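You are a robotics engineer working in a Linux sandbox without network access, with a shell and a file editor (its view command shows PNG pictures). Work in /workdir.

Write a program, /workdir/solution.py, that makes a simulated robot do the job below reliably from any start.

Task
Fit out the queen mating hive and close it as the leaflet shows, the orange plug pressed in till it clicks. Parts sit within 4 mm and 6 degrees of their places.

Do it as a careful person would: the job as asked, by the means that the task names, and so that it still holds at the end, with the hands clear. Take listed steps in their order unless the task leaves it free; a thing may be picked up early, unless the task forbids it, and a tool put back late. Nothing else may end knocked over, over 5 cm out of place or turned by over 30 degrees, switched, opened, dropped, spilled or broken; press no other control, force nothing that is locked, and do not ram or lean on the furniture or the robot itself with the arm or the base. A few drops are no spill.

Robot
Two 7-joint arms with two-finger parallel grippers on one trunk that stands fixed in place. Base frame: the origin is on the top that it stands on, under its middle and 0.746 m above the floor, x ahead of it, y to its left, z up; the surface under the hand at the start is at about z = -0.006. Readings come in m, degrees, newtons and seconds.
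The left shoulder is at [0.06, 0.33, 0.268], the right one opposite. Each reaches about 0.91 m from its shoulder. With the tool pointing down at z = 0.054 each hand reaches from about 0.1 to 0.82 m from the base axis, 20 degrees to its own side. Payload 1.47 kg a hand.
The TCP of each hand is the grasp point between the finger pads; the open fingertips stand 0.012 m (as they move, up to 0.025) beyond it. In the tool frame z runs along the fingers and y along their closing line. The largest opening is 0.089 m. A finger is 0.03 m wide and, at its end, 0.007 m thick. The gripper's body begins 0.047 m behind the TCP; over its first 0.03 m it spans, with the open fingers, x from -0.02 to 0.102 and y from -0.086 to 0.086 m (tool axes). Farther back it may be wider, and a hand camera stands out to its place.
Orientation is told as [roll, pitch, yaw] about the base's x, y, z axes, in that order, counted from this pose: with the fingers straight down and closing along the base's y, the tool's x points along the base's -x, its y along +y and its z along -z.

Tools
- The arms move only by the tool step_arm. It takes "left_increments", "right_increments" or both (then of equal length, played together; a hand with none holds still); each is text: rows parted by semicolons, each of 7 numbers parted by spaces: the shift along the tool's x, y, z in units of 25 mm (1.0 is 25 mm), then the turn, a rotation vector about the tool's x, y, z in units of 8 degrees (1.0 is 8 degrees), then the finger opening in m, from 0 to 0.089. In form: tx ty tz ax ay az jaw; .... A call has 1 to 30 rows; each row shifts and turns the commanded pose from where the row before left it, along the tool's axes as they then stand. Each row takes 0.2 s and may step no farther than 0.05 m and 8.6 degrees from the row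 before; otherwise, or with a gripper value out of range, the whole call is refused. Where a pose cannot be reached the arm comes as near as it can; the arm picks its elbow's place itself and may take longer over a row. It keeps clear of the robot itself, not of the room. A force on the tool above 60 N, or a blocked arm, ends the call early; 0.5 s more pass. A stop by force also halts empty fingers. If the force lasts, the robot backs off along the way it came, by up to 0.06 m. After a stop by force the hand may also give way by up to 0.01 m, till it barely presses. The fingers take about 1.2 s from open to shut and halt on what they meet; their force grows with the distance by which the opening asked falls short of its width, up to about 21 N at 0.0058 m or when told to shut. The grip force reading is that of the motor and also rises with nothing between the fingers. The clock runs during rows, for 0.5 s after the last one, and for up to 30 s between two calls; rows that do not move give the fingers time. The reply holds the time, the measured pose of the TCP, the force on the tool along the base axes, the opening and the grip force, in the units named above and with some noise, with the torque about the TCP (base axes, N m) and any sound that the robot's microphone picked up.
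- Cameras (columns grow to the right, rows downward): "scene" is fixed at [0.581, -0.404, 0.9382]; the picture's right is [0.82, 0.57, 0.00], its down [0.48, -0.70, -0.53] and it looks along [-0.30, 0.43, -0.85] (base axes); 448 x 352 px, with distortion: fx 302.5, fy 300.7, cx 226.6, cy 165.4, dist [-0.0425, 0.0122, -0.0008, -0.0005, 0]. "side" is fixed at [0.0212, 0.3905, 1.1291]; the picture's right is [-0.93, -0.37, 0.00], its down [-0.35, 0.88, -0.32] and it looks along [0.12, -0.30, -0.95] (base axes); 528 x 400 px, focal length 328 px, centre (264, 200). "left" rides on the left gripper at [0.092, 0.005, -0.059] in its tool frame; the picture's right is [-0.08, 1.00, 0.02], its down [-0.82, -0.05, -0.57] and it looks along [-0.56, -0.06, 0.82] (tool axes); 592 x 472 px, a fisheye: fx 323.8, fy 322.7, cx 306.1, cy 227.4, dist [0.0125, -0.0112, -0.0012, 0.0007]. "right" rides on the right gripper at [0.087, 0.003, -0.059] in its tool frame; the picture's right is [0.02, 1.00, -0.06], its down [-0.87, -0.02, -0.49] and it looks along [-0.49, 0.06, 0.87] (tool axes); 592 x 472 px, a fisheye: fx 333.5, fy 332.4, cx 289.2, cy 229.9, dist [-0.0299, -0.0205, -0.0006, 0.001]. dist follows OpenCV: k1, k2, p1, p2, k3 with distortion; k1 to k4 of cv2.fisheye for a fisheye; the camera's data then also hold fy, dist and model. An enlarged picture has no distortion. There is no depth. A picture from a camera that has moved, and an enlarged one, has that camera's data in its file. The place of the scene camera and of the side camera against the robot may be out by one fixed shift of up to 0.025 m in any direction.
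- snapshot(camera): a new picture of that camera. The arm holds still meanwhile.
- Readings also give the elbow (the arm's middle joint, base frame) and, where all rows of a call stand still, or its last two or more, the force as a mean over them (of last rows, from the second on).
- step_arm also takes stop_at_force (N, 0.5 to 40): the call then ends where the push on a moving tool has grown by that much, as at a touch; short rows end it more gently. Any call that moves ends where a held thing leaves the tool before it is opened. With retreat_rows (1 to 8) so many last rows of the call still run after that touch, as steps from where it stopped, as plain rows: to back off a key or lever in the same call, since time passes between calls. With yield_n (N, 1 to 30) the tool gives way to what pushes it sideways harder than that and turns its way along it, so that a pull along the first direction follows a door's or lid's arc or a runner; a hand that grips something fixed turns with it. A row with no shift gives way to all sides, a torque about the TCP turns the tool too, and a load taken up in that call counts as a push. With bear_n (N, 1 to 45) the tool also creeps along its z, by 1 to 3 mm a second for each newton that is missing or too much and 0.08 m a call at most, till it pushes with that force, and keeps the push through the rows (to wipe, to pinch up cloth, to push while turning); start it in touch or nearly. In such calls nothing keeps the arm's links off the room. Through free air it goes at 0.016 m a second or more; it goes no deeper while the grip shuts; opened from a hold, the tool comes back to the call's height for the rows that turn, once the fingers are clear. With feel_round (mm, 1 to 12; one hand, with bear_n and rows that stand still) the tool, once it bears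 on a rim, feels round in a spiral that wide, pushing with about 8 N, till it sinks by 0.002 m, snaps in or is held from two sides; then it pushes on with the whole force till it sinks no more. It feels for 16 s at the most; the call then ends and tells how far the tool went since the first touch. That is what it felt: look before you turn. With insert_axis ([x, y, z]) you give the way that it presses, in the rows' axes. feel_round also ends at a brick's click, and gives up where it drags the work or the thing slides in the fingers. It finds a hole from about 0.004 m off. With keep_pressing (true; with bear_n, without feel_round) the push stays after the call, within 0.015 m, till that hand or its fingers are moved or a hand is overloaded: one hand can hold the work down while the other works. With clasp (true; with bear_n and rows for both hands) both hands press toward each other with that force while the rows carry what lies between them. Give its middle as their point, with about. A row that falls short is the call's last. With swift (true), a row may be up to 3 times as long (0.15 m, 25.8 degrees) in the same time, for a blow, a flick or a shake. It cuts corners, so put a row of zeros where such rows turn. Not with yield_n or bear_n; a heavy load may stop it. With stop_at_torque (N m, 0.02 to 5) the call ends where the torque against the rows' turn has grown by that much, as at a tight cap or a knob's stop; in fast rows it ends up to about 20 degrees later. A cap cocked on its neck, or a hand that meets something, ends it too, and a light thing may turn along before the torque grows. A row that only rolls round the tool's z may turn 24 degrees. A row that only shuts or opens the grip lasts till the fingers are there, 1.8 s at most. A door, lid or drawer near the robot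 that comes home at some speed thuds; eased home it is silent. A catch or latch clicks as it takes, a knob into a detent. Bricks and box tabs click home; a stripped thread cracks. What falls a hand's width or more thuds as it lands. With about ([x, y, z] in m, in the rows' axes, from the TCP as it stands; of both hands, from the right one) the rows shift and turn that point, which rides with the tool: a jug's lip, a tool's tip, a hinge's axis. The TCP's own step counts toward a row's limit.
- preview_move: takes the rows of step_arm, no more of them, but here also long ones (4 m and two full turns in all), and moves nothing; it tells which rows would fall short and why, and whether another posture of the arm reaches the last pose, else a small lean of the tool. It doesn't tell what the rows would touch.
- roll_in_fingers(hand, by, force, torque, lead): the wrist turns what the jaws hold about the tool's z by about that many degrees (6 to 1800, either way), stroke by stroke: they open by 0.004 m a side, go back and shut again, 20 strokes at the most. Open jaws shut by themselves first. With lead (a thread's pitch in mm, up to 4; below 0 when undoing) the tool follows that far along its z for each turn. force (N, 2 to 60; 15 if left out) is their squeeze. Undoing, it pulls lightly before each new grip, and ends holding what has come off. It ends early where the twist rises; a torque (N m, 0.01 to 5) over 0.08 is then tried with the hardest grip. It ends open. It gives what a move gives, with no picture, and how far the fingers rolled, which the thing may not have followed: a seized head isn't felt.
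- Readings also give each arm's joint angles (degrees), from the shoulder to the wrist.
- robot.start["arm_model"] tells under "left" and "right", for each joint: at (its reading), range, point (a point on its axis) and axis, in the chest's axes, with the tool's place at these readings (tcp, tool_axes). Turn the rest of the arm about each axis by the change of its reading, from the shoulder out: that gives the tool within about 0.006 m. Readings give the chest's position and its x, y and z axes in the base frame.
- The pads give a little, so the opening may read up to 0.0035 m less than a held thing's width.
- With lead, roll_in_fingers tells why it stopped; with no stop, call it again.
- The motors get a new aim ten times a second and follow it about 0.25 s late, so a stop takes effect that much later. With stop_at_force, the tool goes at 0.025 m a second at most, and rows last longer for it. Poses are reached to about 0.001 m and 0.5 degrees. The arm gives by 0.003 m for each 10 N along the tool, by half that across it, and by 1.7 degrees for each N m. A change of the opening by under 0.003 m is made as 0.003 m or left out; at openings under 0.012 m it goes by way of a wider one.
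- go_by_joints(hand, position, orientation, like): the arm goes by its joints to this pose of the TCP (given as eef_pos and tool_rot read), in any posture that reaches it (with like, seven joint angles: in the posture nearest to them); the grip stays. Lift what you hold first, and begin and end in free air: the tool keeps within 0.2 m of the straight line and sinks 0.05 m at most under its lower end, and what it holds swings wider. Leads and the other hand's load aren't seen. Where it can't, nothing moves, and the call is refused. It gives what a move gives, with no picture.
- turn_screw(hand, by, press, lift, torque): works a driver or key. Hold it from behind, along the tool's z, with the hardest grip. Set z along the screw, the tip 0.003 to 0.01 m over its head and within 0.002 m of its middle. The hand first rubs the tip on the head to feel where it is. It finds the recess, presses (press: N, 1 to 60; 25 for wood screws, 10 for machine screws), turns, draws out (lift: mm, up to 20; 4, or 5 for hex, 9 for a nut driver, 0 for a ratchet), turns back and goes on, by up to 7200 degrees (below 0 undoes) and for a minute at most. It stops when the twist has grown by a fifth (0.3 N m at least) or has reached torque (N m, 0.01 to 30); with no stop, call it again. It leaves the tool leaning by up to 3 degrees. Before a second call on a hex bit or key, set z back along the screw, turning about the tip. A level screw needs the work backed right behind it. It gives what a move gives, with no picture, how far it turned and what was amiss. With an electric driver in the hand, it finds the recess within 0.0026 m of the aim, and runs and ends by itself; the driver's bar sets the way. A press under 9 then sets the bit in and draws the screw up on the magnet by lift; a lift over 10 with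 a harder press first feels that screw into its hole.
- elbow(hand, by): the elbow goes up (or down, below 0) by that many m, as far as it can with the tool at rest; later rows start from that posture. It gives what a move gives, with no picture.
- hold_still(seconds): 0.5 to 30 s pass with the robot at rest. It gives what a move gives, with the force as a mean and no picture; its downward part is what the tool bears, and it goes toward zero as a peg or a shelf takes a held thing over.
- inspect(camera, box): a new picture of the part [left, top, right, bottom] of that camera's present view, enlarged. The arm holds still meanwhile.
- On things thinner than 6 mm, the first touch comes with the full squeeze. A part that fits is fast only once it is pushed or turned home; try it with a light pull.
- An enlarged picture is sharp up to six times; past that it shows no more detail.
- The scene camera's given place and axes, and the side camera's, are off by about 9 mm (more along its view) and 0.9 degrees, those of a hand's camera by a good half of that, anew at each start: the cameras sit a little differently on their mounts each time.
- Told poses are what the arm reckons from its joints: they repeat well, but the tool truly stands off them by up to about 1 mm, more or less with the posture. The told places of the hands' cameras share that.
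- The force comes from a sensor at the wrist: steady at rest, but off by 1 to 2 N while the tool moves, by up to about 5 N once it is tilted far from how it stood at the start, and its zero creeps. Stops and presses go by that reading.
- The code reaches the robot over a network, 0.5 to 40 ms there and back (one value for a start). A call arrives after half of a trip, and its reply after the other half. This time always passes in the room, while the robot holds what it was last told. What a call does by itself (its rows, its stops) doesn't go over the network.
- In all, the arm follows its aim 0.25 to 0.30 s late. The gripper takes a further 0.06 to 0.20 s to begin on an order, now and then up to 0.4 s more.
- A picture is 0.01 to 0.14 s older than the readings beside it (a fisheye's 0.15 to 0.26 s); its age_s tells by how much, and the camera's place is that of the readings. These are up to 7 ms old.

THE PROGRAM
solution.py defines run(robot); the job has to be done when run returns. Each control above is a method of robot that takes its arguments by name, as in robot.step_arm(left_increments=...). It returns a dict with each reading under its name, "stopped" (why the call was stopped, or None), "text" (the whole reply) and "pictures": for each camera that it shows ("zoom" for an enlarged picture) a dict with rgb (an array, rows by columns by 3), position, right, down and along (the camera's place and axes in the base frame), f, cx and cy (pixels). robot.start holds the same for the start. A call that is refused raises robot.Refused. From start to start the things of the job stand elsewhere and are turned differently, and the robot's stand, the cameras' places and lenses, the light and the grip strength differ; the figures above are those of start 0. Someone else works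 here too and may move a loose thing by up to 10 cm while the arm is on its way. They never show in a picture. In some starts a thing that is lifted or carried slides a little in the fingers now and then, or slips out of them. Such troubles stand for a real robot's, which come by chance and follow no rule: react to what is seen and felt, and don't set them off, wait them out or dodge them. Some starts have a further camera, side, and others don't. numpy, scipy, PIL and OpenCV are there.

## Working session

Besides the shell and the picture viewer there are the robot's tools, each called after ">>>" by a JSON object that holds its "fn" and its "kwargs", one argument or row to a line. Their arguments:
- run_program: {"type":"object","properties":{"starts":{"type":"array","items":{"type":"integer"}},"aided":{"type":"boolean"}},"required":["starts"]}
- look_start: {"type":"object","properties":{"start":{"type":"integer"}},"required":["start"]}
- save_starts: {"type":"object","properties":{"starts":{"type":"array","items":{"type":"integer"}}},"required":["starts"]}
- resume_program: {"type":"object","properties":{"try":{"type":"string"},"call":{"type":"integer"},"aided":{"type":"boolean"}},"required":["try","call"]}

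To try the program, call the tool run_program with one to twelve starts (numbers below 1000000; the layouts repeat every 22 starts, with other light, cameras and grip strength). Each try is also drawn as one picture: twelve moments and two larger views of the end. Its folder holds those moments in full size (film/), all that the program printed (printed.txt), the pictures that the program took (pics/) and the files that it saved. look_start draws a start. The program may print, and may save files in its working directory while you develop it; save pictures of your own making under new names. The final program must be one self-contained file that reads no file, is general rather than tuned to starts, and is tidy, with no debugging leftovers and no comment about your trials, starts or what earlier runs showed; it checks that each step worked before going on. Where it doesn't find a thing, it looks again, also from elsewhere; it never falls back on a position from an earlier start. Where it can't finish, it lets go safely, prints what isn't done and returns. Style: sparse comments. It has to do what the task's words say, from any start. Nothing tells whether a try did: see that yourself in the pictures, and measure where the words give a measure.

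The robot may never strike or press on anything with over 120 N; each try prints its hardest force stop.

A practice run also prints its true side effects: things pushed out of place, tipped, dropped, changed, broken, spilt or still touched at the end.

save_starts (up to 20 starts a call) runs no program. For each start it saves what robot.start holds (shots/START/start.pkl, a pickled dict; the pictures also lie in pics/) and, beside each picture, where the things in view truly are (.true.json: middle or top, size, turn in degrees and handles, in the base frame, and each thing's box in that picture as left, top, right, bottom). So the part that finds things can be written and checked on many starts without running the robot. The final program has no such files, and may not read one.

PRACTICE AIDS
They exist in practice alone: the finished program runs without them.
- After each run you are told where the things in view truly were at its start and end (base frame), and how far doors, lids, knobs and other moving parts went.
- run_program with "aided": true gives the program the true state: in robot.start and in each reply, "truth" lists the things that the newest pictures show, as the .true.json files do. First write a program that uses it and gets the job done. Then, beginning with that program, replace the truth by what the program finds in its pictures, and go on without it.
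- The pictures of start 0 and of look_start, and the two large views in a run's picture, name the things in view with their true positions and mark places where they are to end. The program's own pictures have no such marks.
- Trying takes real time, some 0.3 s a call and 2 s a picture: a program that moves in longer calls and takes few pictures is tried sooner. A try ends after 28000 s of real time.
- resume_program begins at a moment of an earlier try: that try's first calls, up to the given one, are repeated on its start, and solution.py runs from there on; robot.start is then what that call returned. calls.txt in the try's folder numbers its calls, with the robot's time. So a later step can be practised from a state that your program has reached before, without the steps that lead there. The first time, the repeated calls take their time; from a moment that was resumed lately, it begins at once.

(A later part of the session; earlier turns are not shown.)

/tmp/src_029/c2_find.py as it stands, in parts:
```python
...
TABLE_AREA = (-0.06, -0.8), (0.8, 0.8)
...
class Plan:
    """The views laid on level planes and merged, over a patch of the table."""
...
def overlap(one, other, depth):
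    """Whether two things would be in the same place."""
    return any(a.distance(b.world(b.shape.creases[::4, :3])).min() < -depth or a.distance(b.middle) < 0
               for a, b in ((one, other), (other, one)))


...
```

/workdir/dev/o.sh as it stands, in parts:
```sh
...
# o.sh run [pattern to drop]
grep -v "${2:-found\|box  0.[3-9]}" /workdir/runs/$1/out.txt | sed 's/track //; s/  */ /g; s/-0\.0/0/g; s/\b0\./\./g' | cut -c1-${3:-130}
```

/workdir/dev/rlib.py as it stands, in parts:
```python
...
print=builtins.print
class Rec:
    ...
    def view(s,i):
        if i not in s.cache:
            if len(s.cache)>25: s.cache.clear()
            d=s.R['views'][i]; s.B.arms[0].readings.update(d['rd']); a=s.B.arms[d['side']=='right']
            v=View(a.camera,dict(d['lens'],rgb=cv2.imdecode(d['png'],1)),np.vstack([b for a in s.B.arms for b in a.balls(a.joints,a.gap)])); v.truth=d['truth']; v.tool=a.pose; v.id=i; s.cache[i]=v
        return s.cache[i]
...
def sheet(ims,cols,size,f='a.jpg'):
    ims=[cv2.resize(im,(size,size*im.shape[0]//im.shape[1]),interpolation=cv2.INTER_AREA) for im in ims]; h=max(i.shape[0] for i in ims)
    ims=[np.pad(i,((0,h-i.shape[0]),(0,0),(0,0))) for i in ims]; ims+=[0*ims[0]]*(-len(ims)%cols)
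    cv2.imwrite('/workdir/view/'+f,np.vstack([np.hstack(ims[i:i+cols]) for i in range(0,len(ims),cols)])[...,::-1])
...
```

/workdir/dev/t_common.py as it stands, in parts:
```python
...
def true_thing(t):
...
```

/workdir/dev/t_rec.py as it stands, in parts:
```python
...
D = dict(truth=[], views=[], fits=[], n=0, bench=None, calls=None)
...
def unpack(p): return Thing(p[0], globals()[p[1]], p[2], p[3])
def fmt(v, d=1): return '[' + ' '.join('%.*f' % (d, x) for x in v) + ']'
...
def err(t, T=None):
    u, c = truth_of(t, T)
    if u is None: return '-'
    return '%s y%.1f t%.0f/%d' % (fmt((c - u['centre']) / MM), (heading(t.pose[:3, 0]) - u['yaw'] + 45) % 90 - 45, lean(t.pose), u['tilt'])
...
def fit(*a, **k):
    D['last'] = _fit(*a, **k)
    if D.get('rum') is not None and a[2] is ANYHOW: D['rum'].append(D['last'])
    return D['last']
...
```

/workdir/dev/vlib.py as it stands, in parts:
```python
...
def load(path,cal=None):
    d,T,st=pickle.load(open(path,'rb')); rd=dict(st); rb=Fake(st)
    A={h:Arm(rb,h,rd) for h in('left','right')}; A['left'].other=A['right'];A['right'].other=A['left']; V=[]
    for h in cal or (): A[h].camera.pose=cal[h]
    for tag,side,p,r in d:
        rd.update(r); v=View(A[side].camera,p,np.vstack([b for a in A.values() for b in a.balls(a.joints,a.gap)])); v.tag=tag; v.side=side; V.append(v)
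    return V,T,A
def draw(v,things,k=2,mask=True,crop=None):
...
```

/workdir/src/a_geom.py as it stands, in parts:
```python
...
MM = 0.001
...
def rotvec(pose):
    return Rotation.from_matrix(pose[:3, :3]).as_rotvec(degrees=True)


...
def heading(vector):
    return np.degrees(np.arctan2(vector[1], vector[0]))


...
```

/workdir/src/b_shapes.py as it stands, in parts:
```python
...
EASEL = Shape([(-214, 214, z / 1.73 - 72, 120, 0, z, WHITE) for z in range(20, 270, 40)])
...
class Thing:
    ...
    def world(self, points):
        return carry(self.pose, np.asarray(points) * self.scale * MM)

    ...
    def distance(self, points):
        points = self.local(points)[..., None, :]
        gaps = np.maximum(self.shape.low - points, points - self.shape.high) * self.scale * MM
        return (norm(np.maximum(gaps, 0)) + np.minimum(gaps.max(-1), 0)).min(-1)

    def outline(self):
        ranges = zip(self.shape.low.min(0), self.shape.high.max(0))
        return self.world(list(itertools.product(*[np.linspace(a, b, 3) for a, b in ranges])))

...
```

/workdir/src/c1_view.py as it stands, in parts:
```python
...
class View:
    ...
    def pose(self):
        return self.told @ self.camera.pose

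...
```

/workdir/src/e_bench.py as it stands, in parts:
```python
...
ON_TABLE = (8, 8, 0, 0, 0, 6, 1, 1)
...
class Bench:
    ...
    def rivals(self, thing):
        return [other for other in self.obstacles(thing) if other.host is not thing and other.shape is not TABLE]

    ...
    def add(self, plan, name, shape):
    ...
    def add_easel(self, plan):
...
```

>>> {"fn": "run_program", "kwargs": {
  "starts": [154,155,159,160,162,165,166,167,168,170,172,175],
  "aided": true
}}

```text
start 154: the program ran to its end; ended at 2379 s after 1008 calls; force stops 0; side effects: none; picture: runs/030_start154/film.png
truly, at the start (base frame, m): blue hive box middle [0.348, 0.046, 0.057], turned -175.0 degrees; comb frame middle [0.43, -0.218, 0.058], turned 74.0 degrees; comb frame middle [0.417, -0.266, 0.058], turned 74.0 degrees; comb frame middle [0.404, -0.313, 0.058], turned 74.0 degrees; comb frame middle [0.39, -0.361, 0.058], turned -93.0 degrees; wire queen excluder middle [0.443, -0.173, 0.055], turned -106.0 degrees; white syrup feeder middle [0.021, -0.202, 0.046], turned 87.0 degrees; cork float middle [0.234, -0.27, 0.043], turned 162.0 degrees; cork float middle [0.091, 0.03, 0.043], turned 145.0 degrees; crown board middle [0.205, 0.497, 0.009], turned 151.0 degrees; narrow feeder lid middle [0.301, 0.321, 0.009], turned 116.0 degrees; hive roof middle [0.518, 0.447, 0.036], turned -120.0 degrees; orange queen cell plug middle [0.39, 0.2, 0.005], turned -162.0 degrees; frame stand middle [0.417, -0.265, 0.042], turned -106.0 degrees; leaflet middle [0.665, -0.087, 0.131], turned -91.0 degrees; plug block middle [0.285, 0.184, 0.012], turned -98.0 degrees
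truly, at the end (base frame, m): blue hive box middle [0.348, 0.045, 0.057], turned -175.0 degrees; comb frame middle [0.333, 0.029, 0.063], turned -175.0 degrees; comb frame middle [0.367, 0.033, 0.063], turned -175.0 degrees; comb frame middle [0.402, 0.035, 0.063], turned -175.0 degrees; comb frame middle [0.437, 0.039, 0.063], turned 6.0 degrees; wire queen excluder middle [0.307, 0.026, 0.06], turned 5.0 degrees; white syrup feeder middle [0.272, 0.022, 0.059], turned 5.0 degrees; cork float middle [0.271, 0.049, 0.06], turned -174.0 degrees; cork float middle [0.274, -0.007, 0.06], turned 5.0 degrees; crown board middle [0.384, 0.034, 0.129], turned 5.0 degrees; hive roof middle [0.35, 0.03, 0.137], turned -174.0 degrees

start 155: the program ran to its end; ended at 3233 s after 1150 calls; force stops 0; side effects: hive excluder is still touched; picture: runs/030_start155/film.png
truly, at the start (base frame, m): blue hive box middle [0.346, -0.07, 0.059], turned -2.0 degrees; comb frame middle [0.387, -0.376, 0.062], turned 87.0 degrees; comb frame middle [0.386, -0.426, 0.062], turned -105.0 degrees; comb frame middle [0.384, -0.476, 0.062], turned 88.0 degrees; comb frame middle [0.382, -0.525, 0.062], turned -101.0 degrees; wire queen excluder middle [0.389, -0.329, 0.059], turned -92.0 degrees; white syrup feeder middle [0.546, -0.232, 0.048], turned 173.0 degrees; cork float middle [0.305, -0.218, 0.044], turned 66.0 degrees; cork float middle [0.182, -0.185, 0.044], turned -35.0 degrees; crown board middle [0.354, 0.4, 0.009], turned 109.0 degrees; narrow feeder lid middle [0.285, 0.21, 0.009], turned 0.0 degrees; hive roof middle [0.482, 0.173, 0.037], turned 179.0 degrees; orange queen cell plug middle [0.539, -0.095, 0.005], turned -128.0 degrees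; plug block middle [0.29, 0.078, 0.014], turned -72.0 degrees; frame stand middle [0.385, -0.425, 0.045], turned -92.0 degrees
truly, at the end (base frame, m): blue hive box middle [0.344, -0.057, 0.059], turned 2.0 degrees; comb frame middle [0.389, -0.376, 0.062], turned 87.0 degrees; comb frame middle [0.387, -0.426, 0.062], turned -105.0 degrees; comb frame middle [0.385, -0.476, 0.062], turned 88.0 degrees; comb frame middle [0.384, -0.525, 0.062], turned -102.0 degrees; wire queen excluder middle [0.247, 0.639, 0.367], turned -81.0 degrees; white syrup feeder middle [0.423, -0.04, 0.06], turned 2.0 degrees; cork float middle [0.425, -0.069, 0.062], turned -89.0 degrees; cork float middle [0.422, -0.008, 0.062], turned 2.0 degrees; crown board middle [0.354, 0.4, 0.009], turned 109.0 degrees; narrow feeder lid middle [0.285, 0.21, 0.009], turned 0.0 degrees; hive roof middle [0.482, 0.173, 0.037], turned 179.0 degrees; orange queen cell plug middle [0.539, -0.095, 0.005], turned -128.0 degrees; frame stand middle [0.387, -0.425, 0.045], turned -92.0 degrees

start 159: the program ran to its end; ended at 2855 s after 1010 calls; force stops 0; side effects: none; picture: runs/030_start159/film.png
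truly, at the start (base frame, m): blue hive box middle [0.433, 0.032, 0.064], turned -178.0 degrees; comb frame middle [0.357, -0.174, 0.065], turned 92.0 degrees; comb frame middle [0.359, -0.224, 0.065], turned 92.0 degrees; comb frame middle [0.361, -0.275, 0.065], turned 92.0 degrees; comb frame middle [0.362, -0.325, 0.065], turned 92.0 degrees; wire queen excluder middle [0.356, -0.126, 0.062], turned -88.0 degrees; white syrup feeder middle [0.139, 0.111, 0.053], turned -4.0 degrees; cork float middle [0.244, -0.007, 0.049], turned -135.0 degrees; cork float middle [0.169, -0.38, 0.049], turned 109.0 degrees; crown board middle [0.212, 0.518, 0.015], turned -127.0 degrees; narrow feeder lid middle [0.345, 0.357, 0.015], turned -96.0 degrees; hive roof middle [0.521, 0.345, 0.042], turned -93.0 degrees; orange queen cell plug middle [0.384, 0.265, 0.011], turned -156.0 degrees; leaflet middle [0.738, 0.067, 0.142], turned -96.0 degrees; plug block middle [0.3, 0.257, 0.018], turned -90.0 degrees; frame stand middle [0.359, -0.223, 0.051], turned -88.0 degrees
truly, at the end (base frame, m): blue hive box middle [0.432, 0.032, 0.064], turned -178.0 degrees; comb frame middle [0.522, 0.018, 0.069], turned 2.0 degrees; comb frame middle [0.487, 0.018, 0.069], turned 2.0 degrees; comb frame middle [0.45, 0.017, 0.069], turned 2.0 degrees; comb frame middle [0.415, 0.016, 0.069], turned -178.0 degrees; wire queen excluder middle [0.39, 0.015, 0.066], turned 2.0 degrees; white syrup feeder middle [0.355, 0.014, 0.065], turned 2.0 degrees; cork float middle [0.356, -0.014, 0.067], turned -89.0 degrees; cork float middle [0.355, 0.045, 0.067], turned -88.0 degrees; crown board middle [0.47, 0.017, 0.137], turned -178.0 degrees; narrow feeder lid middle [0.355, 0.014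, 0.137], turned -178.0 degrees; hive roof middle [0.434, 0.017, 0.145], turned 2.0 degrees; orange queen cell plug middle [0.47, 0.017, 0.124], turned -73.0 degrees

start 160: the program ran to its end; ended at 6134 s after 1418 calls; force stops 0; side effects: hive stand tipped; picture: runs/030_start160/film.png
truly, at the start (base frame, m): blue hive box middle [0.354, -0.139, 0.06], turned 1.0 degrees; comb frame middle [0.386, -0.388, 0.057], turned 88.0 degrees; comb frame middle [0.384, -0.435, 0.057], turned 88.0 degrees; comb frame middle [0.382, -0.483, 0.057], turned 88.0 degrees; comb frame middle [0.38, -0.53, 0.057], turned 91.0 degrees; wire queen excluder middle [0.388, -0.343, 0.057], turned -92.0 degrees; white syrup feeder middle [0.529, -0.369, 0.049], turned 12.0 degrees; cork float middle [0.262, -0.378, 0.045], turned 24.0 degrees; cork float middle [0.121, -0.542, 0.045], turned 54.0 degrees; crown board middle [0.279, 0.275, 0.01], turned -86.0 degrees; narrow feeder lid middle [0.304, 0.088, 0.01], turned 8.0 degrees; hive roof middle [0.473, 0.181, 0.037], turned -98.0 degrees; orange queen cell plug middle [0.165, 0.208, 0.006], turned 98.0 degrees; plug block middle [0.229, 0.033, 0.015], turned -88.0 degrees; frame stand middle [0.385, -0.434, 0.043], turned -92.0 degrees; leaflet middle [0.689, -0.134, 0.128], turned -93.0 degrees
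truly, at the end (base frame, m): blue hive box middle [0.36, -0.056, 0.06], turned 5.0 degrees; comb frame middle [0.355, -0.551, 0.004], turned 83.0 degrees; comb frame middle [0.362, -0.493, 0.045], turned -92.0 degrees; comb frame middle [0.367, -0.446, 0.044], turned -96.0 degrees; comb frame middle [0.37, -0.422, 0.044], turned -95.0 degrees; wire queen excluder middle [0.348, -0.643, 0.025], turned 88.0 degrees; white syrup feeder middle [0.439, -0.031, 0.061], turned 5.0 degrees; cork float middle [0.441, -0.059, 0.063], turned 93.0 degrees; cork float middle [0.438, -0.001, 0.063], turned 94.0 degrees; crown board middle [0.279, 0.275, 0.01], turned -86.0 degrees; narrow feeder lid middle [0.304, 0.105, 0.01], turned 5.0 degrees; hive roof middle [0.474, 0.189, 0.037], turned -98.0 degrees; orange queen cell plug middle [0.165, 0.208, 0.006], turned 98.0 degrees

start 162: the program ran to its end; ended at 5830 s after 1398 calls; force stops 0; side effects: none; picture: runs/030_start162/film.png
truly, at the start (base frame, m): blue hive box middle [0.429, -0.199, 0.065], turned -30.0 degrees; comb frame middle [0.466, -0.461, 0.065], turned 93.0 degrees; comb frame middle [0.467, -0.509, 0.065], turned 91.0 degrees; comb frame middle [0.467, -0.557, 0.065], turned 91.0 degrees; comb frame middle [0.467, -0.613, 0.065], turned 96.0 degrees; wire queen excluder middle [0.466, -0.416, 0.062], turned -89.0 degrees; white syrup feeder middle [0.194, -0.457, 0.054], turned -13.0 degrees; cork float middle [0.419, -0.697, 0.05], turned -9.0 degrees; cork float middle [0.147, -0.565, 0.05], turned 19.0 degrees; crown board middle [0.305, 0.137, 0.016], turned -94.0 degrees; narrow feeder lid middle [0.131, 0.06, 0.015], turned -128.0 degrees; hive roof middle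 [0.497, 0.133, 0.043], turned -105.0 degrees; orange queen cell plug middle [0.198, -0.18, 0.009], turned 24.0 degrees; plug block middle [0.268, -0.038, 0.021], turned 41.0 degrees; frame stand middle [0.467, -0.508, 0.049], turned -89.0 degrees
truly, at the end (base frame, m): blue hive box middle [0.428, -0.182, 0.065], turned -18.0 degrees; comb frame middle [0.555, -0.284, 0.095], turned 152.0 degrees; comb frame middle [0.57, -0.292, 0.085], turned 152.0 degrees; comb frame middle [0.585, -0.3, 0.074], turned 152.0 degrees; comb frame middle [0.6, -0.308, 0.064], turned 152.0 degrees; wire queen excluder middle [0.452, -0.223, 0.224], turned -32.0 degrees; white syrup feeder middle [0.505, -0.192, 0.066], turned -17.0 degrees; cork float middle [0.514, -0.163, 0.068], turned -13.0 degrees; cork float middle [0.496, -0.218, 0.068], turned 75.0 degrees; crown board middle [0.305, 0.137, 0.016], turned -94.0 degrees; narrow feeder lid middle [0.131, 0.06, 0.015], turned -128.0 degrees; hive roof middle [0.497, 0.133, 0.043], turned -105.0 degrees; orange queen cell plug middle [0.198, -0.18, 0.009], turned 24.0 degrees

start 165: the program ran to its end; ended at 4849 s after 1353 calls; force stops 0; side effects: none; picture: runs/030_start165/film.png
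truly, at the start (base frame, m): blue hive box middle [0.367, 0.168, 0.057], turned -85.0 degrees; comb frame middle [0.477, -0.098, 0.058], turned 89.0 degrees; comb frame middle [0.477, -0.145, 0.058], turned 89.0 degrees; comb frame middle [0.476, -0.193, 0.058], turned 89.0 degrees; comb frame middle [0.475, -0.24, 0.058], turned 89.0 degrees; wire queen excluder middle [0.478, -0.053, 0.055], turned -91.0 degrees; white syrup feeder middle [0.276, -0.126, 0.046], turned -43.0 degrees; cork float middle [0.163, 0.049, 0.043], turned -171.0 degrees; cork float middle [0.348, -0.282, 0.043], turned 79.0 degrees; crown board middle [0.08, 0.594, 0.009], turned 101.0 degrees; narrow feeder lid middle [0.164, 0.181, 0.009], turned -67.0 degrees; hive roof middle [0.526, 0.538, 0.036], turned -159.0 degrees; orange queen cell plug middle [0.197, 0.475, 0.003], turned 140.0 degrees; frame stand middle [0.477, -0.144, 0.046], turned -91.0 degrees; plug block middle [0.225, 0.336, 0.014], turned -88.0 degrees; leaflet middle [0.685, 0.161, 0.134], turned -86.0 degrees
truly, at the end (base frame, m): blue hive box middle [0.367, 0.168, 0.057], turned -85.0 degrees; comb frame middle [0.378, 0.221, 0.062], turned -85.0 degrees; comb frame middle [0.375, 0.256, 0.062], turned -85.0 degrees; comb frame middle [0.381, 0.187, 0.062], turned 95.0 degrees; comb frame middle [0.384, 0.153, 0.062], turned 95.0 degrees; wire queen excluder middle [0.387, 0.128, 0.059], turned -85.0 degrees; white syrup feeder middle [0.389, 0.093, 0.058], turned 95.0 degrees; cork float middle [0.416, 0.094, 0.06], turned 96.0 degrees; cork float middle [0.361, 0.09, 0.06], turned 95.0 degrees; crown board middle [0.379, 0.204, 0.128], turned -85.0 degrees; narrow feeder lid middle [0.388, 0.092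, 0.128], turned -85.0 degrees; hive roof middle [0.526, 0.538, 0.036], turned -159.0 degrees; orange queen cell plug middle [0.217, 0.413, 0.017], turned -93.0 degrees

start 166: the program ran to its end; ended at 259 s after 159 calls; force stops 0; side effects: none; picture: runs/030_start166/film.png
truly, at the start (base frame, m): blue hive box middle [0.346, 0.044, 0.057], turned -88.0 degrees; comb frame middle [0.454, -0.208, 0.058], turned 91.0 degrees; comb frame middle [0.455, -0.258, 0.058], turned 91.0 degrees; comb frame middle [0.456, -0.308, 0.058], turned 91.0 degrees; comb frame middle [0.456, -0.358, 0.058], turned 91.0 degrees; wire queen excluder middle [0.454, -0.161, 0.055], turned -89.0 degrees; white syrup feeder middle [0.095, -0.196, 0.046], turned 38.0 degrees; cork float middle [0.279, -0.228, 0.043], turned -62.0 degrees; cork float middle [0.536, -0.475, 0.043], turned 89.0 degrees; crown board middle [0.251, 0.404, 0.009], turned -27.0 degrees; narrow feeder lid middle [0.124, 0.037, 0.009], turned -11.0 degrees; hive roof middle [0.489, 0.378, 0.036], turned -78.0 degrees; orange queen cell plug middle [0.47, 0.169, 0.006], turned 10.0 degrees; frame stand middle [0.455, -0.257, 0.045], turned -89.0 degrees; plug block middle [0.272, 0.218, 0.012], turned -76.0 degrees; leaflet middle [0.711, -0.011, 0.127], turned -91.0 degrees
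truly, at the end (base frame, m): blue hive box middle [0.346, 0.044, 0.057], turned -88.0 degrees; comb frame middle [0.454, -0.208, 0.058], turned 91.0 degrees; comb frame middle [0.455, -0.258, 0.058], turned 91.0 degrees; comb frame middle [0.456, -0.308, 0.058], turned 91.0 degrees; comb frame middle [0.456, -0.358, 0.058], turned 91.0 degrees; wire queen excluder middle [0.454, -0.161, 0.055], turned -89.0 degrees; white syrup feeder middle [0.095, -0.196, 0.046], turned 38.0 degrees; cork float middle [0.279, -0.228, 0.043], turned -62.0 degrees; cork float middle [0.536, -0.475, 0.043], turned 89.0 degrees; crown board middle [0.251, 0.404, 0.009], turned -27.0 degrees; narrow feeder lid middle [0.124, 0.037, 0.009], turned -11.0 degrees; hive roof middle [0.489, 0.378, 0.036], turned -78.0 degrees; orange queen cell plug middle [0.47, 0.169, 0.006], turned 10.0 degrees

start 167: the program ran to its end; ended at 3519 s after 1130 calls; force stops 0; side effects: none; picture: runs/030_start167/film.png
truly, at the start (base frame, m): blue hive box middle [0.349, 0.11, 0.057], turned -1.0 degrees; comb frame middle [0.37, -0.16, 0.055], turned 91.0 degrees; comb frame middle [0.365, -0.21, 0.055], turned -97.0 degrees; comb frame middle [0.361, -0.25, 0.055], turned 83.0 degrees; comb frame middle [0.357, -0.292, 0.055], turned 79.0 degrees; wire queen excluder middle [0.375, -0.112, 0.055], turned -96.0 degrees; white syrup feeder middle [0.086, -0.198, 0.046], turned -147.0 degrees; cork float middle [0.163, 0.087, 0.042], turned 84.0 degrees; cork float middle [0.218, -0.081, 0.042], turned 84.0 degrees; crown board middle [0.239, 0.46, 0.007], turned -91.0 degrees; narrow feeder lid middle [0.519, 0.146, 0.007], turned -1.0 degrees; hive roof middle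 [0.491, 0.415, 0.035], turned -95.0 degrees; orange queen cell plug middle [0.339, 0.28, 0.002], turned -169.0 degrees; frame stand middle [0.365, -0.209, 0.04], turned -96.0 degrees; plug block middle [0.269, 0.324, 0.01], turned -89.0 degrees
truly, at the end (base frame, m): blue hive box middle [0.349, 0.11, 0.057], turned -1.0 degrees; comb frame middle [0.365, -0.151, 0.055], turned 88.0 degrees; comb frame middle [0.358, -0.201, 0.055], turned -99.0 degrees; comb frame middle [0.352, -0.244, 0.055], turned 82.0 degrees; comb frame middle [0.346, -0.283, 0.055], turned 76.0 degrees; wire queen excluder middle [0.531, 0.072, 0.0], turned 125.0 degrees; white syrup feeder middle [0.432, 0.126, 0.059], turned 179.0 degrees; cork float middle [0.431, 0.095, 0.061], turned -2.0 degrees; cork float middle [0.431, 0.155, 0.061], turned 89.0 degrees; crown board middle [0.239, 0.46, 0.007], turned -91.0 degrees; narrow feeder lid middle [0.515, 0.147, 0.007], turned -1.0 degrees; hive roof middle [0.491, 0.415, 0.035], turned -95.0 degrees; orange queen cell plug middle [0.339, 0.28, 0.002], turned -169.0 degrees

start 168: the program ran to its end; ended at 2785 s after 843 calls; force stops 0; side effects: none; picture: runs/030_start168/film.png
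truly, at the start (base frame, m): blue hive box middle [0.399, -0.268, 0.064], turned -18.0 degrees; comb frame middle [0.541, 0.103, 0.068], turned -87.0 degrees; comb frame middle [0.539, 0.139, 0.068], turned -87.0 degrees; comb frame middle [0.536, 0.205, 0.068], turned -87.0 degrees; comb frame middle [0.534, 0.255, 0.068], turned -87.0 degrees; wire queen excluder middle [0.544, 0.056, 0.065], turned -87.0 degrees; white syrup feeder middle [0.109, -0.578, 0.053], turned -99.0 degrees; cork float middle [0.135, -0.487, 0.049], turned -107.0 degrees; cork float middle [0.203, -0.486, 0.049], turned 16.0 degrees; crown board middle [0.212, 0.223, 0.015], turned 55.0 degrees; narrow feeder lid middle [0.386, -0.082, 0.015], turned -104.0 degrees; hive roof middle [0.355, -0.566, 0.042], turned -100.0 degrees; orange queen cell plug middle [0.531, -0.101, 0.008], turned -89.0 degrees; frame stand middle [0.539, 0.153, 0.051], turned 93.0 degrees; plug block middle [0.268, -0.036, 0.018], turned -112.0 degrees
truly, at the end (base frame, m): blue hive box middle [0.399, -0.269, 0.064], turned -19.0 degrees; comb frame middle [0.545, 0.104, 0.128], turned -85.0 degrees; comb frame middle [0.542, 0.14, 0.068], turned -85.0 degrees; comb frame middle [0.537, 0.205, 0.068], turned -85.0 degrees; comb frame middle [0.532, 0.255, 0.068], turned -85.0 degrees; wire queen excluder middle [0.445, -0.267, 0.066], turned 162.0 degrees; white syrup feeder middle [0.48, -0.279, 0.065], turned 161.0 degrees; cork float middle [0.47, -0.307, 0.067], turned -19.0 degrees; cork float middle [0.489, -0.251, 0.067], turned 70.0 degrees; crown board middle [0.212, 0.223, 0.015], turned 55.0 degrees; narrow feeder lid middle [0.386, -0.082, 0.015], turned -104.0 degrees; hive roof middle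 [0.355, -0.566, 0.042], turned -100.0 degrees; orange queen cell plug middle [0.531, -0.101, 0.008], turned -89.0 degrees

start 170: the program ran to its end; ended at 2755 s after 854 calls; force stops 0; side effects: none; picture: runs/030_start170/film.png
truly, at the start (base frame, m): blue hive box middle [0.439, 0.022, 0.064], turned -3.0 degrees; comb frame middle [0.476, -0.205, 0.066], turned 99.0 degrees; comb frame middle [0.483, -0.254, 0.066], turned 99.0 degrees; comb frame middle [0.491, -0.302, 0.066], turned 99.0 degrees; comb frame middle [0.499, -0.35, 0.066], turned 99.0 degrees; wire queen excluder middle [0.468, -0.16, 0.063], turned -81.0 degrees; white syrup feeder middle [0.168, -0.071, 0.053], turned 161.0 degrees; cork float middle [0.18, -0.422, 0.049], turned -40.0 degrees; cork float middle [0.299, -0.353, 0.049], turned -70.0 degrees; crown board middle [0.18, 0.512, 0.014], turned -46.0 degrees; narrow feeder lid middle [0.148, 0.043, 0.014], turned -81.0 degrees; hive roof middle [0.477, 0.315, 0.041], turned 73.0 degrees; orange queen cell plug middle [0.251, 0.321, 0.01], turned 49.0 degrees; plug block middle [0.276, 0.22, 0.017], turned -81.0 degrees; frame stand middle [0.483, -0.253, 0.049], turned -81.0 degrees; leaflet middle [0.729, -0.028, 0.131], turned -91.0 degrees
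truly, at the end (base frame, m): blue hive box middle [0.439, 0.022, 0.064], turned -3.0 degrees; comb frame middle [0.471, -0.194, 0.127], turned 108.0 degrees; comb frame middle [0.486, -0.24, 0.066], turned 108.0 degrees; comb frame middle [0.501, -0.287, 0.066], turned 108.0 degrees; comb frame middle [0.516, -0.335, 0.066], turned 108.0 degrees; wire queen excluder middle [0.484, 0.036, 0.066], turned 177.0 degrees; white syrup feeder middle [0.519, 0.033, 0.065], turned 178.0 degrees; cork float middle [0.519, 0.004, 0.067], turned -2.0 degrees; cork float middle [0.519, 0.063, 0.067], turned -2.0 degrees; crown board middle [0.18, 0.512, 0.014], turned -46.0 degrees; narrow feeder lid middle [0.148, 0.043, 0.014], turned -81.0 degrees; hive roof middle [0.477, 0.315, 0.041], turned 73.0 degrees; orange queen cell plug middle [0.251, 0.321, 0.01], turned 49.0 degrees

start 172: the program ran to its end; ended at 338 s after 214 calls; force stops 0; side effects: none; picture: runs/030_start172/film.png
truly, at the start (base frame, m): blue hive box middle [0.314, -0.146, 0.06], turned -97.0 degrees; comb frame middle [0.425, -0.407, 0.055], turned -91.0 degrees; comb frame middle [0.424, -0.456, 0.055], turned -91.0 degrees; comb frame middle [0.423, -0.505, 0.055], turned -91.0 degrees; comb frame middle [0.422, -0.554, 0.055], turned -91.0 degrees; wire queen excluder middle [0.427, -0.361, 0.058], turned -91.0 degrees; white syrup feeder middle [0.493, -0.221, 0.049], turned -117.0 degrees; cork float middle [0.253, -0.316, 0.046], turned -102.0 degrees; cork float middle [0.187, -0.424, 0.046], turned -103.0 degrees; crown board middle [0.203, 0.306, 0.012], turned -81.0 degrees; narrow feeder lid middle [0.499, -0.028, 0.012], turned -34.0 degrees;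 hive roof middle [0.575, 0.278, 0.038], turned 109.0 degrees; orange queen cell plug middle [0.496, 0.076, 0.008], turned 45.0 degrees; frame stand middle [0.424, -0.455, 0.046], turned -91.0 degrees; leaflet middle [0.685, -0.194, 0.136], turned -98.0 degrees; plug block middle [0.258, 0.077, 0.015], turned -71.0 degrees
truly, at the end (base frame, m): blue hive box middle [0.314, -0.146, 0.06], turned -97.0 degrees; comb frame middle [0.425, -0.407, 0.055], turned -91.0 degrees; comb frame middle [0.424, -0.456, 0.055], turned -91.0 degrees; comb frame middle [0.423, -0.505, 0.055], turned -91.0 degrees; comb frame middle [0.422, -0.554, 0.055], turned -91.0 degrees; wire queen excluder middle [0.427, -0.361, 0.058], turned -91.0 degrees; white syrup feeder middle [0.493, -0.221, 0.049], turned -117.0 degrees; cork float middle [0.253, -0.316, 0.046], turned -102.0 degrees; cork float middle [0.187, -0.424, 0.046], turned -103.0 degrees; crown board middle [0.203, 0.306, 0.012], turned -81.0 degrees; narrow feeder lid middle [0.499, -0.028, 0.012], turned -34.0 degrees; hive roof middle [0.575, 0.278, 0.038], turned 109.0 degrees; orange queen cell plug middle [0.496, 0.076, 0.008], turned 45.0 degrees; frame stand middle [0.424, -0.455, 0.046], turned -91.0 degrees

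start 175: the program ran to its end; ended at 247 s after 175 calls; force stops 0; side effects: none; picture: runs/030_start175/film.png
truly, at the start (base frame, m): blue hive box middle [0.39, -0.041, 0.058], turned 13.0 degrees; comb frame middle [0.508, -0.283, 0.062], turned 96.0 degrees; comb frame middle [0.514, -0.34, 0.061], turned 92.0 degrees; comb frame middle [0.514, -0.387, 0.062], turned -87.0 degrees; comb frame middle [0.516, -0.435, 0.061], turned 92.0 degrees; wire queen excluder middle [0.507, -0.248, 0.057], turned -88.0 degrees; white syrup feeder middle [0.122, -0.108, 0.047], turned 156.0 degrees; cork float middle [0.291, -0.479, 0.044], turned -150.0 degrees; cork float middle [0.351, -0.563, 0.044], turned -162.0 degrees; crown board middle [0.21, 0.395, 0.009], turned -3.0 degrees; narrow feeder lid middle [0.136, 0.118, 0.009], turned -16.0 degrees; hive roof middle [0.511, 0.252, 0.036], turned -85.0 degrees; orange queen cell plug middle [0.15, -0.024, 0.003], turned -37.0 degrees; frame stand middle [0.511, -0.339, 0.045], turned -88.0 degrees; plug block middle [0.274, 0.1, 0.012], turned -98.0 degrees; leaflet middle [0.733, -0.077, 0.122], turned -91.0 degrees
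truly, at the end (base frame, m): blue hive box middle [0.39, -0.041, 0.058], turned 13.0 degrees; comb frame middle [0.508, -0.283, 0.062], turned 96.0 degrees; comb frame middle [0.514, -0.34, 0.061], turned 92.0 degrees; comb frame middle [0.514, -0.387, 0.062], turned -87.0 degrees; comb frame middle [0.516, -0.435, 0.061], turned 92.0 degrees; wire queen excluder middle [0.507, -0.248, 0.057], turned -88.0 degrees; white syrup feeder middle [0.122, -0.108, 0.047], turned 156.0 degrees; cork float middle [0.291, -0.479, 0.044], turned -150.0 degrees; cork float middle [0.351, -0.563, 0.044], turned -162.0 degrees; crown board middle [0.21, 0.395, 0.009], turned -3.0 degrees; narrow feeder lid middle [0.136, 0.118, 0.009], turned -16.0 degrees; hive roof middle [0.511, 0.252, 0.036], turned -85.0 degrees; orange queen cell plug middle [0.15, -0.024, 0.003], turned -37.0 degrees
```

```bash
cd /workdir; for s in 166 172 175 155 160 162 165 167; do echo "== $s"; grep "SAY\|Error\|TIME" runs/030_start$s/out.txt | sed 's/SAY //; s/ Not done.*//; s/^ *//' | cut -c1-110 | awk '{k=$0; sub(/^[0-9]+ #[0-9]+ /,"",k); if (k==p) printf " %s", $2; else printf "\n%s", $0; p=k}'; echo; done
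```

```text
== 166

254 #156 Stopped: the stand is nowhere to be seen.
== 172

331 #210 Stopped: the float is nowhere to be seen.
== 175

242 #172 Stopped: the roof is nowhere to be seen.
== 155

363 #203 excluder: the excluder is pinched in the stand
2599 #649 excluder: the left arm has no clear way
2707 #735 excluder: the excluder does not go in #816 #895 #976 #1060 #1143
3223 #1145 Stopped: the excluder could not be put in its place.
== 160

496 #283 float: the float is not between the fingers
577 #319 excluder: the excluder is pinched in the stand
4779 #845 excluder: the box is not where it was
4840 #891 excluder: the excluder slipped out of the fingers
4916 #922 excluder: the excluder is not where it was
5249 #1053 excluder: the excluder cannot be gripped where it lay
5680 #1216 excluder: the excluder is not between the fingers
6016 #1352 excluder: the excluder cannot be gripped where it lay
6134 #1418 TIME UP
== 162

336 #186 excluder: the excluder is pinched in the stand
4193 #678 excluder: the box is not where it was #711
4366 #815 excluder: the excluder does not go in
4384 #829 excluder: the box is not where it was
4387 #831 excluder: the excluder slipped out of the fingers
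4661 #950 excluder: the excluder cannot be gripped where it lay #1060 #1170 #1281 #1392
5825 #1394 Stopped: the excluder could not be put in its place.
== 165

462 #256 excluder: the excluder is pinched in the stand
2538 #714 frame: the frame is pinched in the stand
4371 #1184 plug: the plug slipped out of the fingers
4447 #1212 plug: the plug cannot be gripped where it lay #1238 #1265 #1293 #1320 #1347
4846 #1350 Stopped: the plug could not be put in its place.
== 167

475 #263 excluder: the excluder is pinched in the stand
2090 #596 excluder: stopped (right hand): the held thing left the tool; the commanded pose is now the measured
2097 #600 excluder: the excluder slipped out of the fingers
2452 #736 excluder: the excluder is nowhere to be seen
2808 #860 excluder: the excluder cannot be gripped where it lay #880 #898 #1009 #1033 #1122
3515 #1127 Stopped: the excluder could not be put in its place.
```

```bash
cd /workdir/dev && cat > r33.py <<'E'
from rlib import *
ims=[]
for s in (166,172,175):
    r=Rec('030_start%d'%s); print(s,len(r.R['views']),[ (t[0]) for t in r.R['state']['things']], [fmt(c[3][:3,3]/MM)+fmt(rotvec(c[3])) for c in r.R['state']['cams']])
    T=[u for v in r.R['views'] for u in v['truth']]
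    for t in r.B.things: print('   ',t.name,'%.3f'%t.scale[0],err(t,T))
    ims+=[r.view(i).lens['rgb'] for i in (1,5,9)]
sheet(ims,3,420)
E
python3 r33.py; grep -c "CALL FAILED" ../runs/030_start{166,172,175}/out.txt
```

```text
166 44 ['box', 'roof'] ['[-3.1 -1.2 -1.1][-0.0 0.2 0.4]', '[-2.7 0.4 -0.8][-0.4 0.3 0.8]']
    box 1.013 [0.4 0.6 -0.8] y0.1 t0/0
    roof 1.013 [0.5 2.1 -1.0] y-0.3 t0/0
172 44 ['box', 'roof', 'stand', 'crown board', 'lid', 'feeder', 'float'] ['[4.8 -4.1 -9.3][-0.2 -0.2 0.2]', '[3.5 1.3 -4.4][0.0 0.4 0.1]']
    box 1.034 [-0.2 0.3 -0.0] y0.1 t0/0
    roof 1.034 [-0.2 1.0 0.3] y-0.4 t0/0
    stand 0.992 [-0.4 1.6 0.2] y-0.3 t0/0
    crown board 1.034 [0.2 1.1 -0.6] y0.0 t0/0
    lid 1.034 [-0.6 1.5 -0.6] y-0.3 t0/0
    feeder 1.034 [-1.3 2.1 0.1] y-0.1 t0/0
    float 1.034 [-0.8 0.8 -0.5] y-0.1 t0/0
175 43 ['box'] ['[-0.7 2.7 1.2][0.3 0.3 0.2]', '[3.1 -0.9 -2.0][-0.5 -0.2 -0.0]']
    box 1.039 [-0.3 -0.6 -1.2] y-0.3 t0/0
../runs/030_start166/out.txt:0
../runs/030_start172/out.txt:12
../runs/030_start175/out.txt:4
```

View /workdir/view/a.jpg

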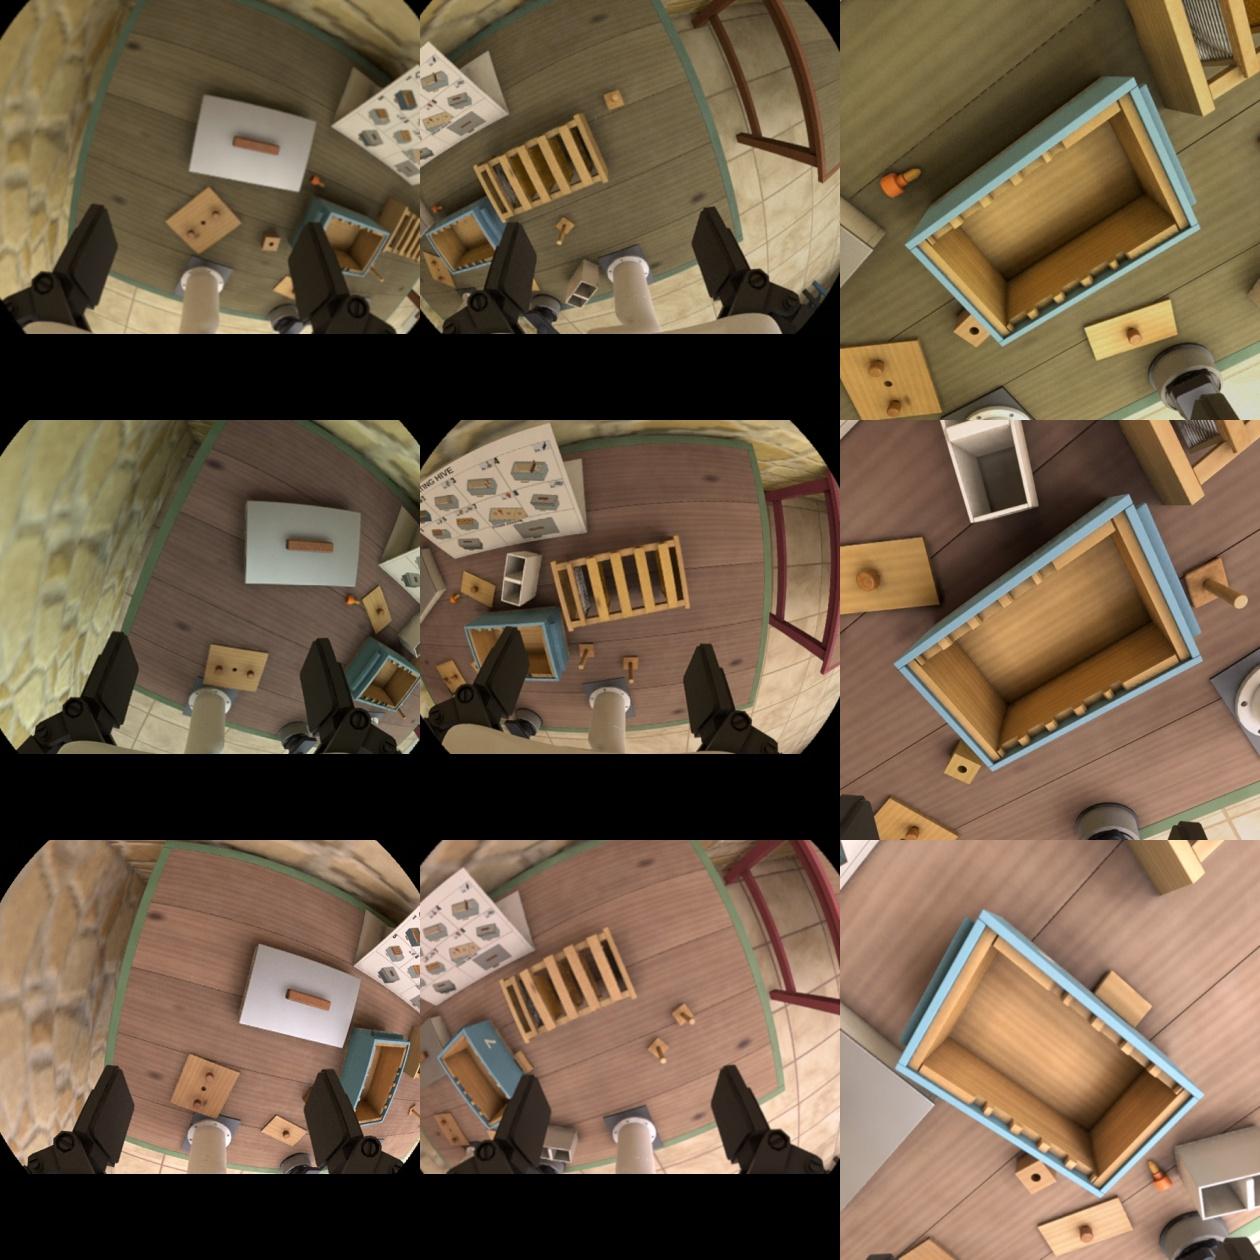

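```bash
cd /workdir/dev && cat > r34.py <<'E'
from rlib import *
ims=[]
for s,name,k in ((166,'frame stand',5),(172,'cork float',5),(175,'hive roof',2)):
    r=Rec('030_start%d'%s); B=r.B
    T={(u['name'],*np.round(u['centre'],2)):u for v in r.R['views'] for u in v['truth']}
    for u in T.values():
        if u['name']==name:
            t=true_thing(u); print(s,name,[(o.name,overlap(t,o,0.004)) for o in B.rivals(t) if o.distance(t.outline()).min()<0.01], '%.2f'%fit(t,[r.view(i) for i in range(8)],ON_TABLE,B.rivals(t)).score, '%.2f'%fit(t,[r.view(i) for i in range(8)],ON_TABLE).score)
        if u['name']=='leaflet': print('  leaflet',u['centre'],u['yaw'],u['size'],[(fmt(f.middle/MM,0),heading(f.pose[:3,0]),f.scale[0]) for f in B.furniture if f.shape is EASEL])
    ims+=[draw(r.view(k),B.furniture[1:]+B.things,1,False)]
sheet(ims,3,500)
E
python3 r34.py; grep -A1 "CALL FAILED" ../runs/030_start172/out.txt | cut -c1-260 | head -8
```

```text
166 frame stand [('leaflet', True)] 0.34 0.32
  leaflet [0.711, -0.011, 0.127] -91.0 [0.42, 0.192, 0.265] [('[500 11 124]', np.float64(-92.58029718186997), np.float64(1.0025512804836352))]
172 cork float [] 0.38 0.27
172 cork float [('float', True)] 0.38 0.38
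  leaflet [0.685, -0.194, 0.136] -98.0 [0.443, 0.203, 0.28] [('[663 -189 129]', np.float64(-97.66247666883426), np.float64(1.025878242921215))]
175 hive roof [('leaflet', True)] 0.39 0.35
  leaflet [0.733, -0.077, 0.122] -91.0 [0.406, 0.186, 0.256] [('[496 198 115]', np.float64(-84.96743443818785), np.float64(0.9453014563643864))]
 151 #83 CALL FAILED go_by_joints was refused: it found no way there; nothing moved
   from [-99 -68 -3 162 21 88 -84] to [-144 -95 2 176 43 106 -94] 
 154 #87 CALL FAILED go_by_joints was refused: it found no way there; nothing moved
   from [-101 -59 -3 141 19 100 -85] to [-144 -95 2 176 43 106 -94] 
 157 #91 CALL FAILED go_by_joints was refused: it found no way there; nothing moved
   from [-102 -59 -3 141 18 100 -90] to [-144 -95 2 176 43 106 -94] 
 161 #96 CALL FAILED go_by_joints was refused: it found no way there; nothing moved
   from [-102 -59 -2 141 19 100 -90] to [-144 -95 2 176 43 106 -94] 
```

View /workdir/view/a.jpg

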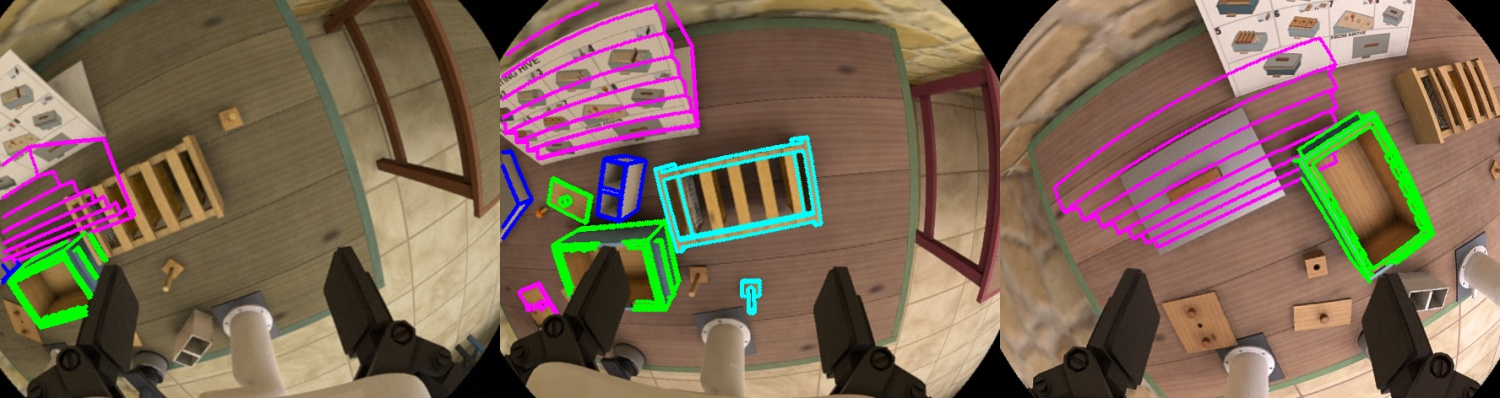

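```bash
cd /workdir/dev && cat > sv.py <<'E'
from rlib import *
import os
solution.log=lambda *a:None
def all_surveys(pat=('02[4-9]*','03*')):
    seen=set()
    for f in sorted(sum((glob.glob(f'/workdir/runs/{p}/rec.pkl') for p in pat),[]),reverse=True):
        name=f.split('/')[-2]; s=int(name.split('start')[1])
        if s in seen or name.startswith('026'): continue
        try: r=Rec(name)
        except Exception as e: continue
        if r.R['views'][0]['n']>30 or not r.R['views'][0]['truth']: continue
        seen.add(s); r.s=s
        r.S=pickle.load(open(r.path+'/state0.pkl','rb')) if os.path.exists(r.path+'/state0.pkl') else r.R['state']
        T={}
        for v in r.R['views'][:16]:
            for u in v['truth']: T.setdefault((u['name'],*np.round(np.array(u['centre'][:2])*25)),u)
        r.T=list(T.values()); B=r.B; B.box=unpack(r.S['things'][0]); B.things=[B.box]; B.furniture=[B.table]; D['bench']=B
        yield r
def leaf_err(r,e):
    u=[u for u in r.T if u['name']=='leaflet']
    if not u: return None
    u=u[0]; return np.array([*((e.world((0,24,0))-u['centre'])[:2]/MM),heading(e.pose[:3,0])-u['yaw'],e.scale[0]*428-u['size'][0]/MM])
E
cat > r35.py <<'E'
from sv import *
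for r in all_surveys():
    B=r.B; V=[r.view(i) for i in range(8)]; B.add_easel(Plan(V,*TABLE_AREA,0.004)); e=leaf_err(r,B.furniture[-1]); u=[u for u in r.T if u['name']=='leaflet']
    print(r.s,'L%d'%(r.s%22),fmt(e,0) if e is not None else None, fmt((np.array(u[0]['centre'])-B.box.middle)[:2]/MM,0) if u else '',u and int(u[0]['centre'][0]/MM),end='; ')
E
time python3 r35.py
```

```text
175 L21 [-211 259 6 28] [347 -51] 733; 172 L18 [2 2 0 -4] [356 -46] 685; 170 L16 [3 1 -0 -3] [289 -66] 729; 168 L14 [15 -17 0 31] [304 -105] 708; 167 L13 [3 -0 0 -5] [359 -12] 708; 166 L12 [-201 307 7 1] [349 -56] 711; 165 L11 [3 -0 -0 -4] [303 -8] 685; 162 L8 [3 -1 -0 -4] [288 7] 726; 160 L6 [3 -0 0 -2] [335 -11] 688; 159 L5 [-2 1 0 -4] [304 51] 738; 155 L1 [4 0 0 -3] [365 -65] 712; 154 L0 [3 -0 -1 -3] [315 -118] 665; 152 L20 [4 0 0 -2] [325 -99] 674; 141 L9 [4 -2 -1 -3] [246 -91] 687; 136 L4 [4 -1 0 -3] [293 -144] 620; 120 L10 [19 114 -0 23] [317 -46] 704; 117 L7 [4 -1 0 -2] [333 3] 716; 112 L2 [3 14 0 -30] [351 -27] 708; 125 L15 [2 -1 -0 -4] [302 -124] 714; 119 L9 [3 -1 -1 -3] [247 -91] 687; 114 L4 [4 -1 0 -2] [293 -144] 620; 99 L11 [3 0 -1 -3] [303 -8] 685; 96 L8 [4 1 -0 -2] [288 6] 726; 94 L6 [3 1 0 -4] [336 -12] 688; 93 L5 [1 -1 0 -3] [305 51] 738; 89 L1 [3 -0 0 -3] [366 -65] 712; 88 L0 [4 0 -0 -3] [315 -118] 665; 109 L21 [4 -1 -1 -3] [346 -50] 733; 106 L18 [3 0 0 -3] [355 -46] 685; 104 L16 [4 -1 -0 -5] [289 -66] 729; 102 L14 [6 1 0 -2] [304 -105] 708; 101 L13 [4 -1 0 -4] [358 -12] 708; 100 L12 [3 -0 -0 -3] [350 -55] 711; 78 L12 [3 -0 -0 -4] [350 -54] 711; 76 L10 [-191 275 6 45] [317 -46] 704; 74 L8 [2 1 -0 -3] [289 6] 726; 73 L7 [2 -1 0 -4] [333 3] 716; 71 L5 [-113 -438 0 -1] [304 51] 738; 68 L2 [3 0 -0 -3] [351 -27] 708; 67 L1 [3 -2 -0 -3] [366 -64] 712; 66 L0 [3 0 -0 -3] [315 -117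] 665; 62 L18 [3 -1 0 -3] [356 -45] 685; 52 L8 [3 1 -0 -3] [289 6] 726; 51 L7 [3 -1 0 -2] [334 3] 716; 50 L6 [3 1 0 -3] [335 -11] 688; 49 L5 [3 0 0 -3] [304 50] 738; 46 L2 [3 -0 -0 -2] [352 -27] 708; 45 L1 [4 -1 0 -2] [365 -65] 712; 44 L0 [3 -1 -1 -2] [315 -117] 665; 
real	1m31.467s
user	1m55.835s
sys	0m0.868s
```

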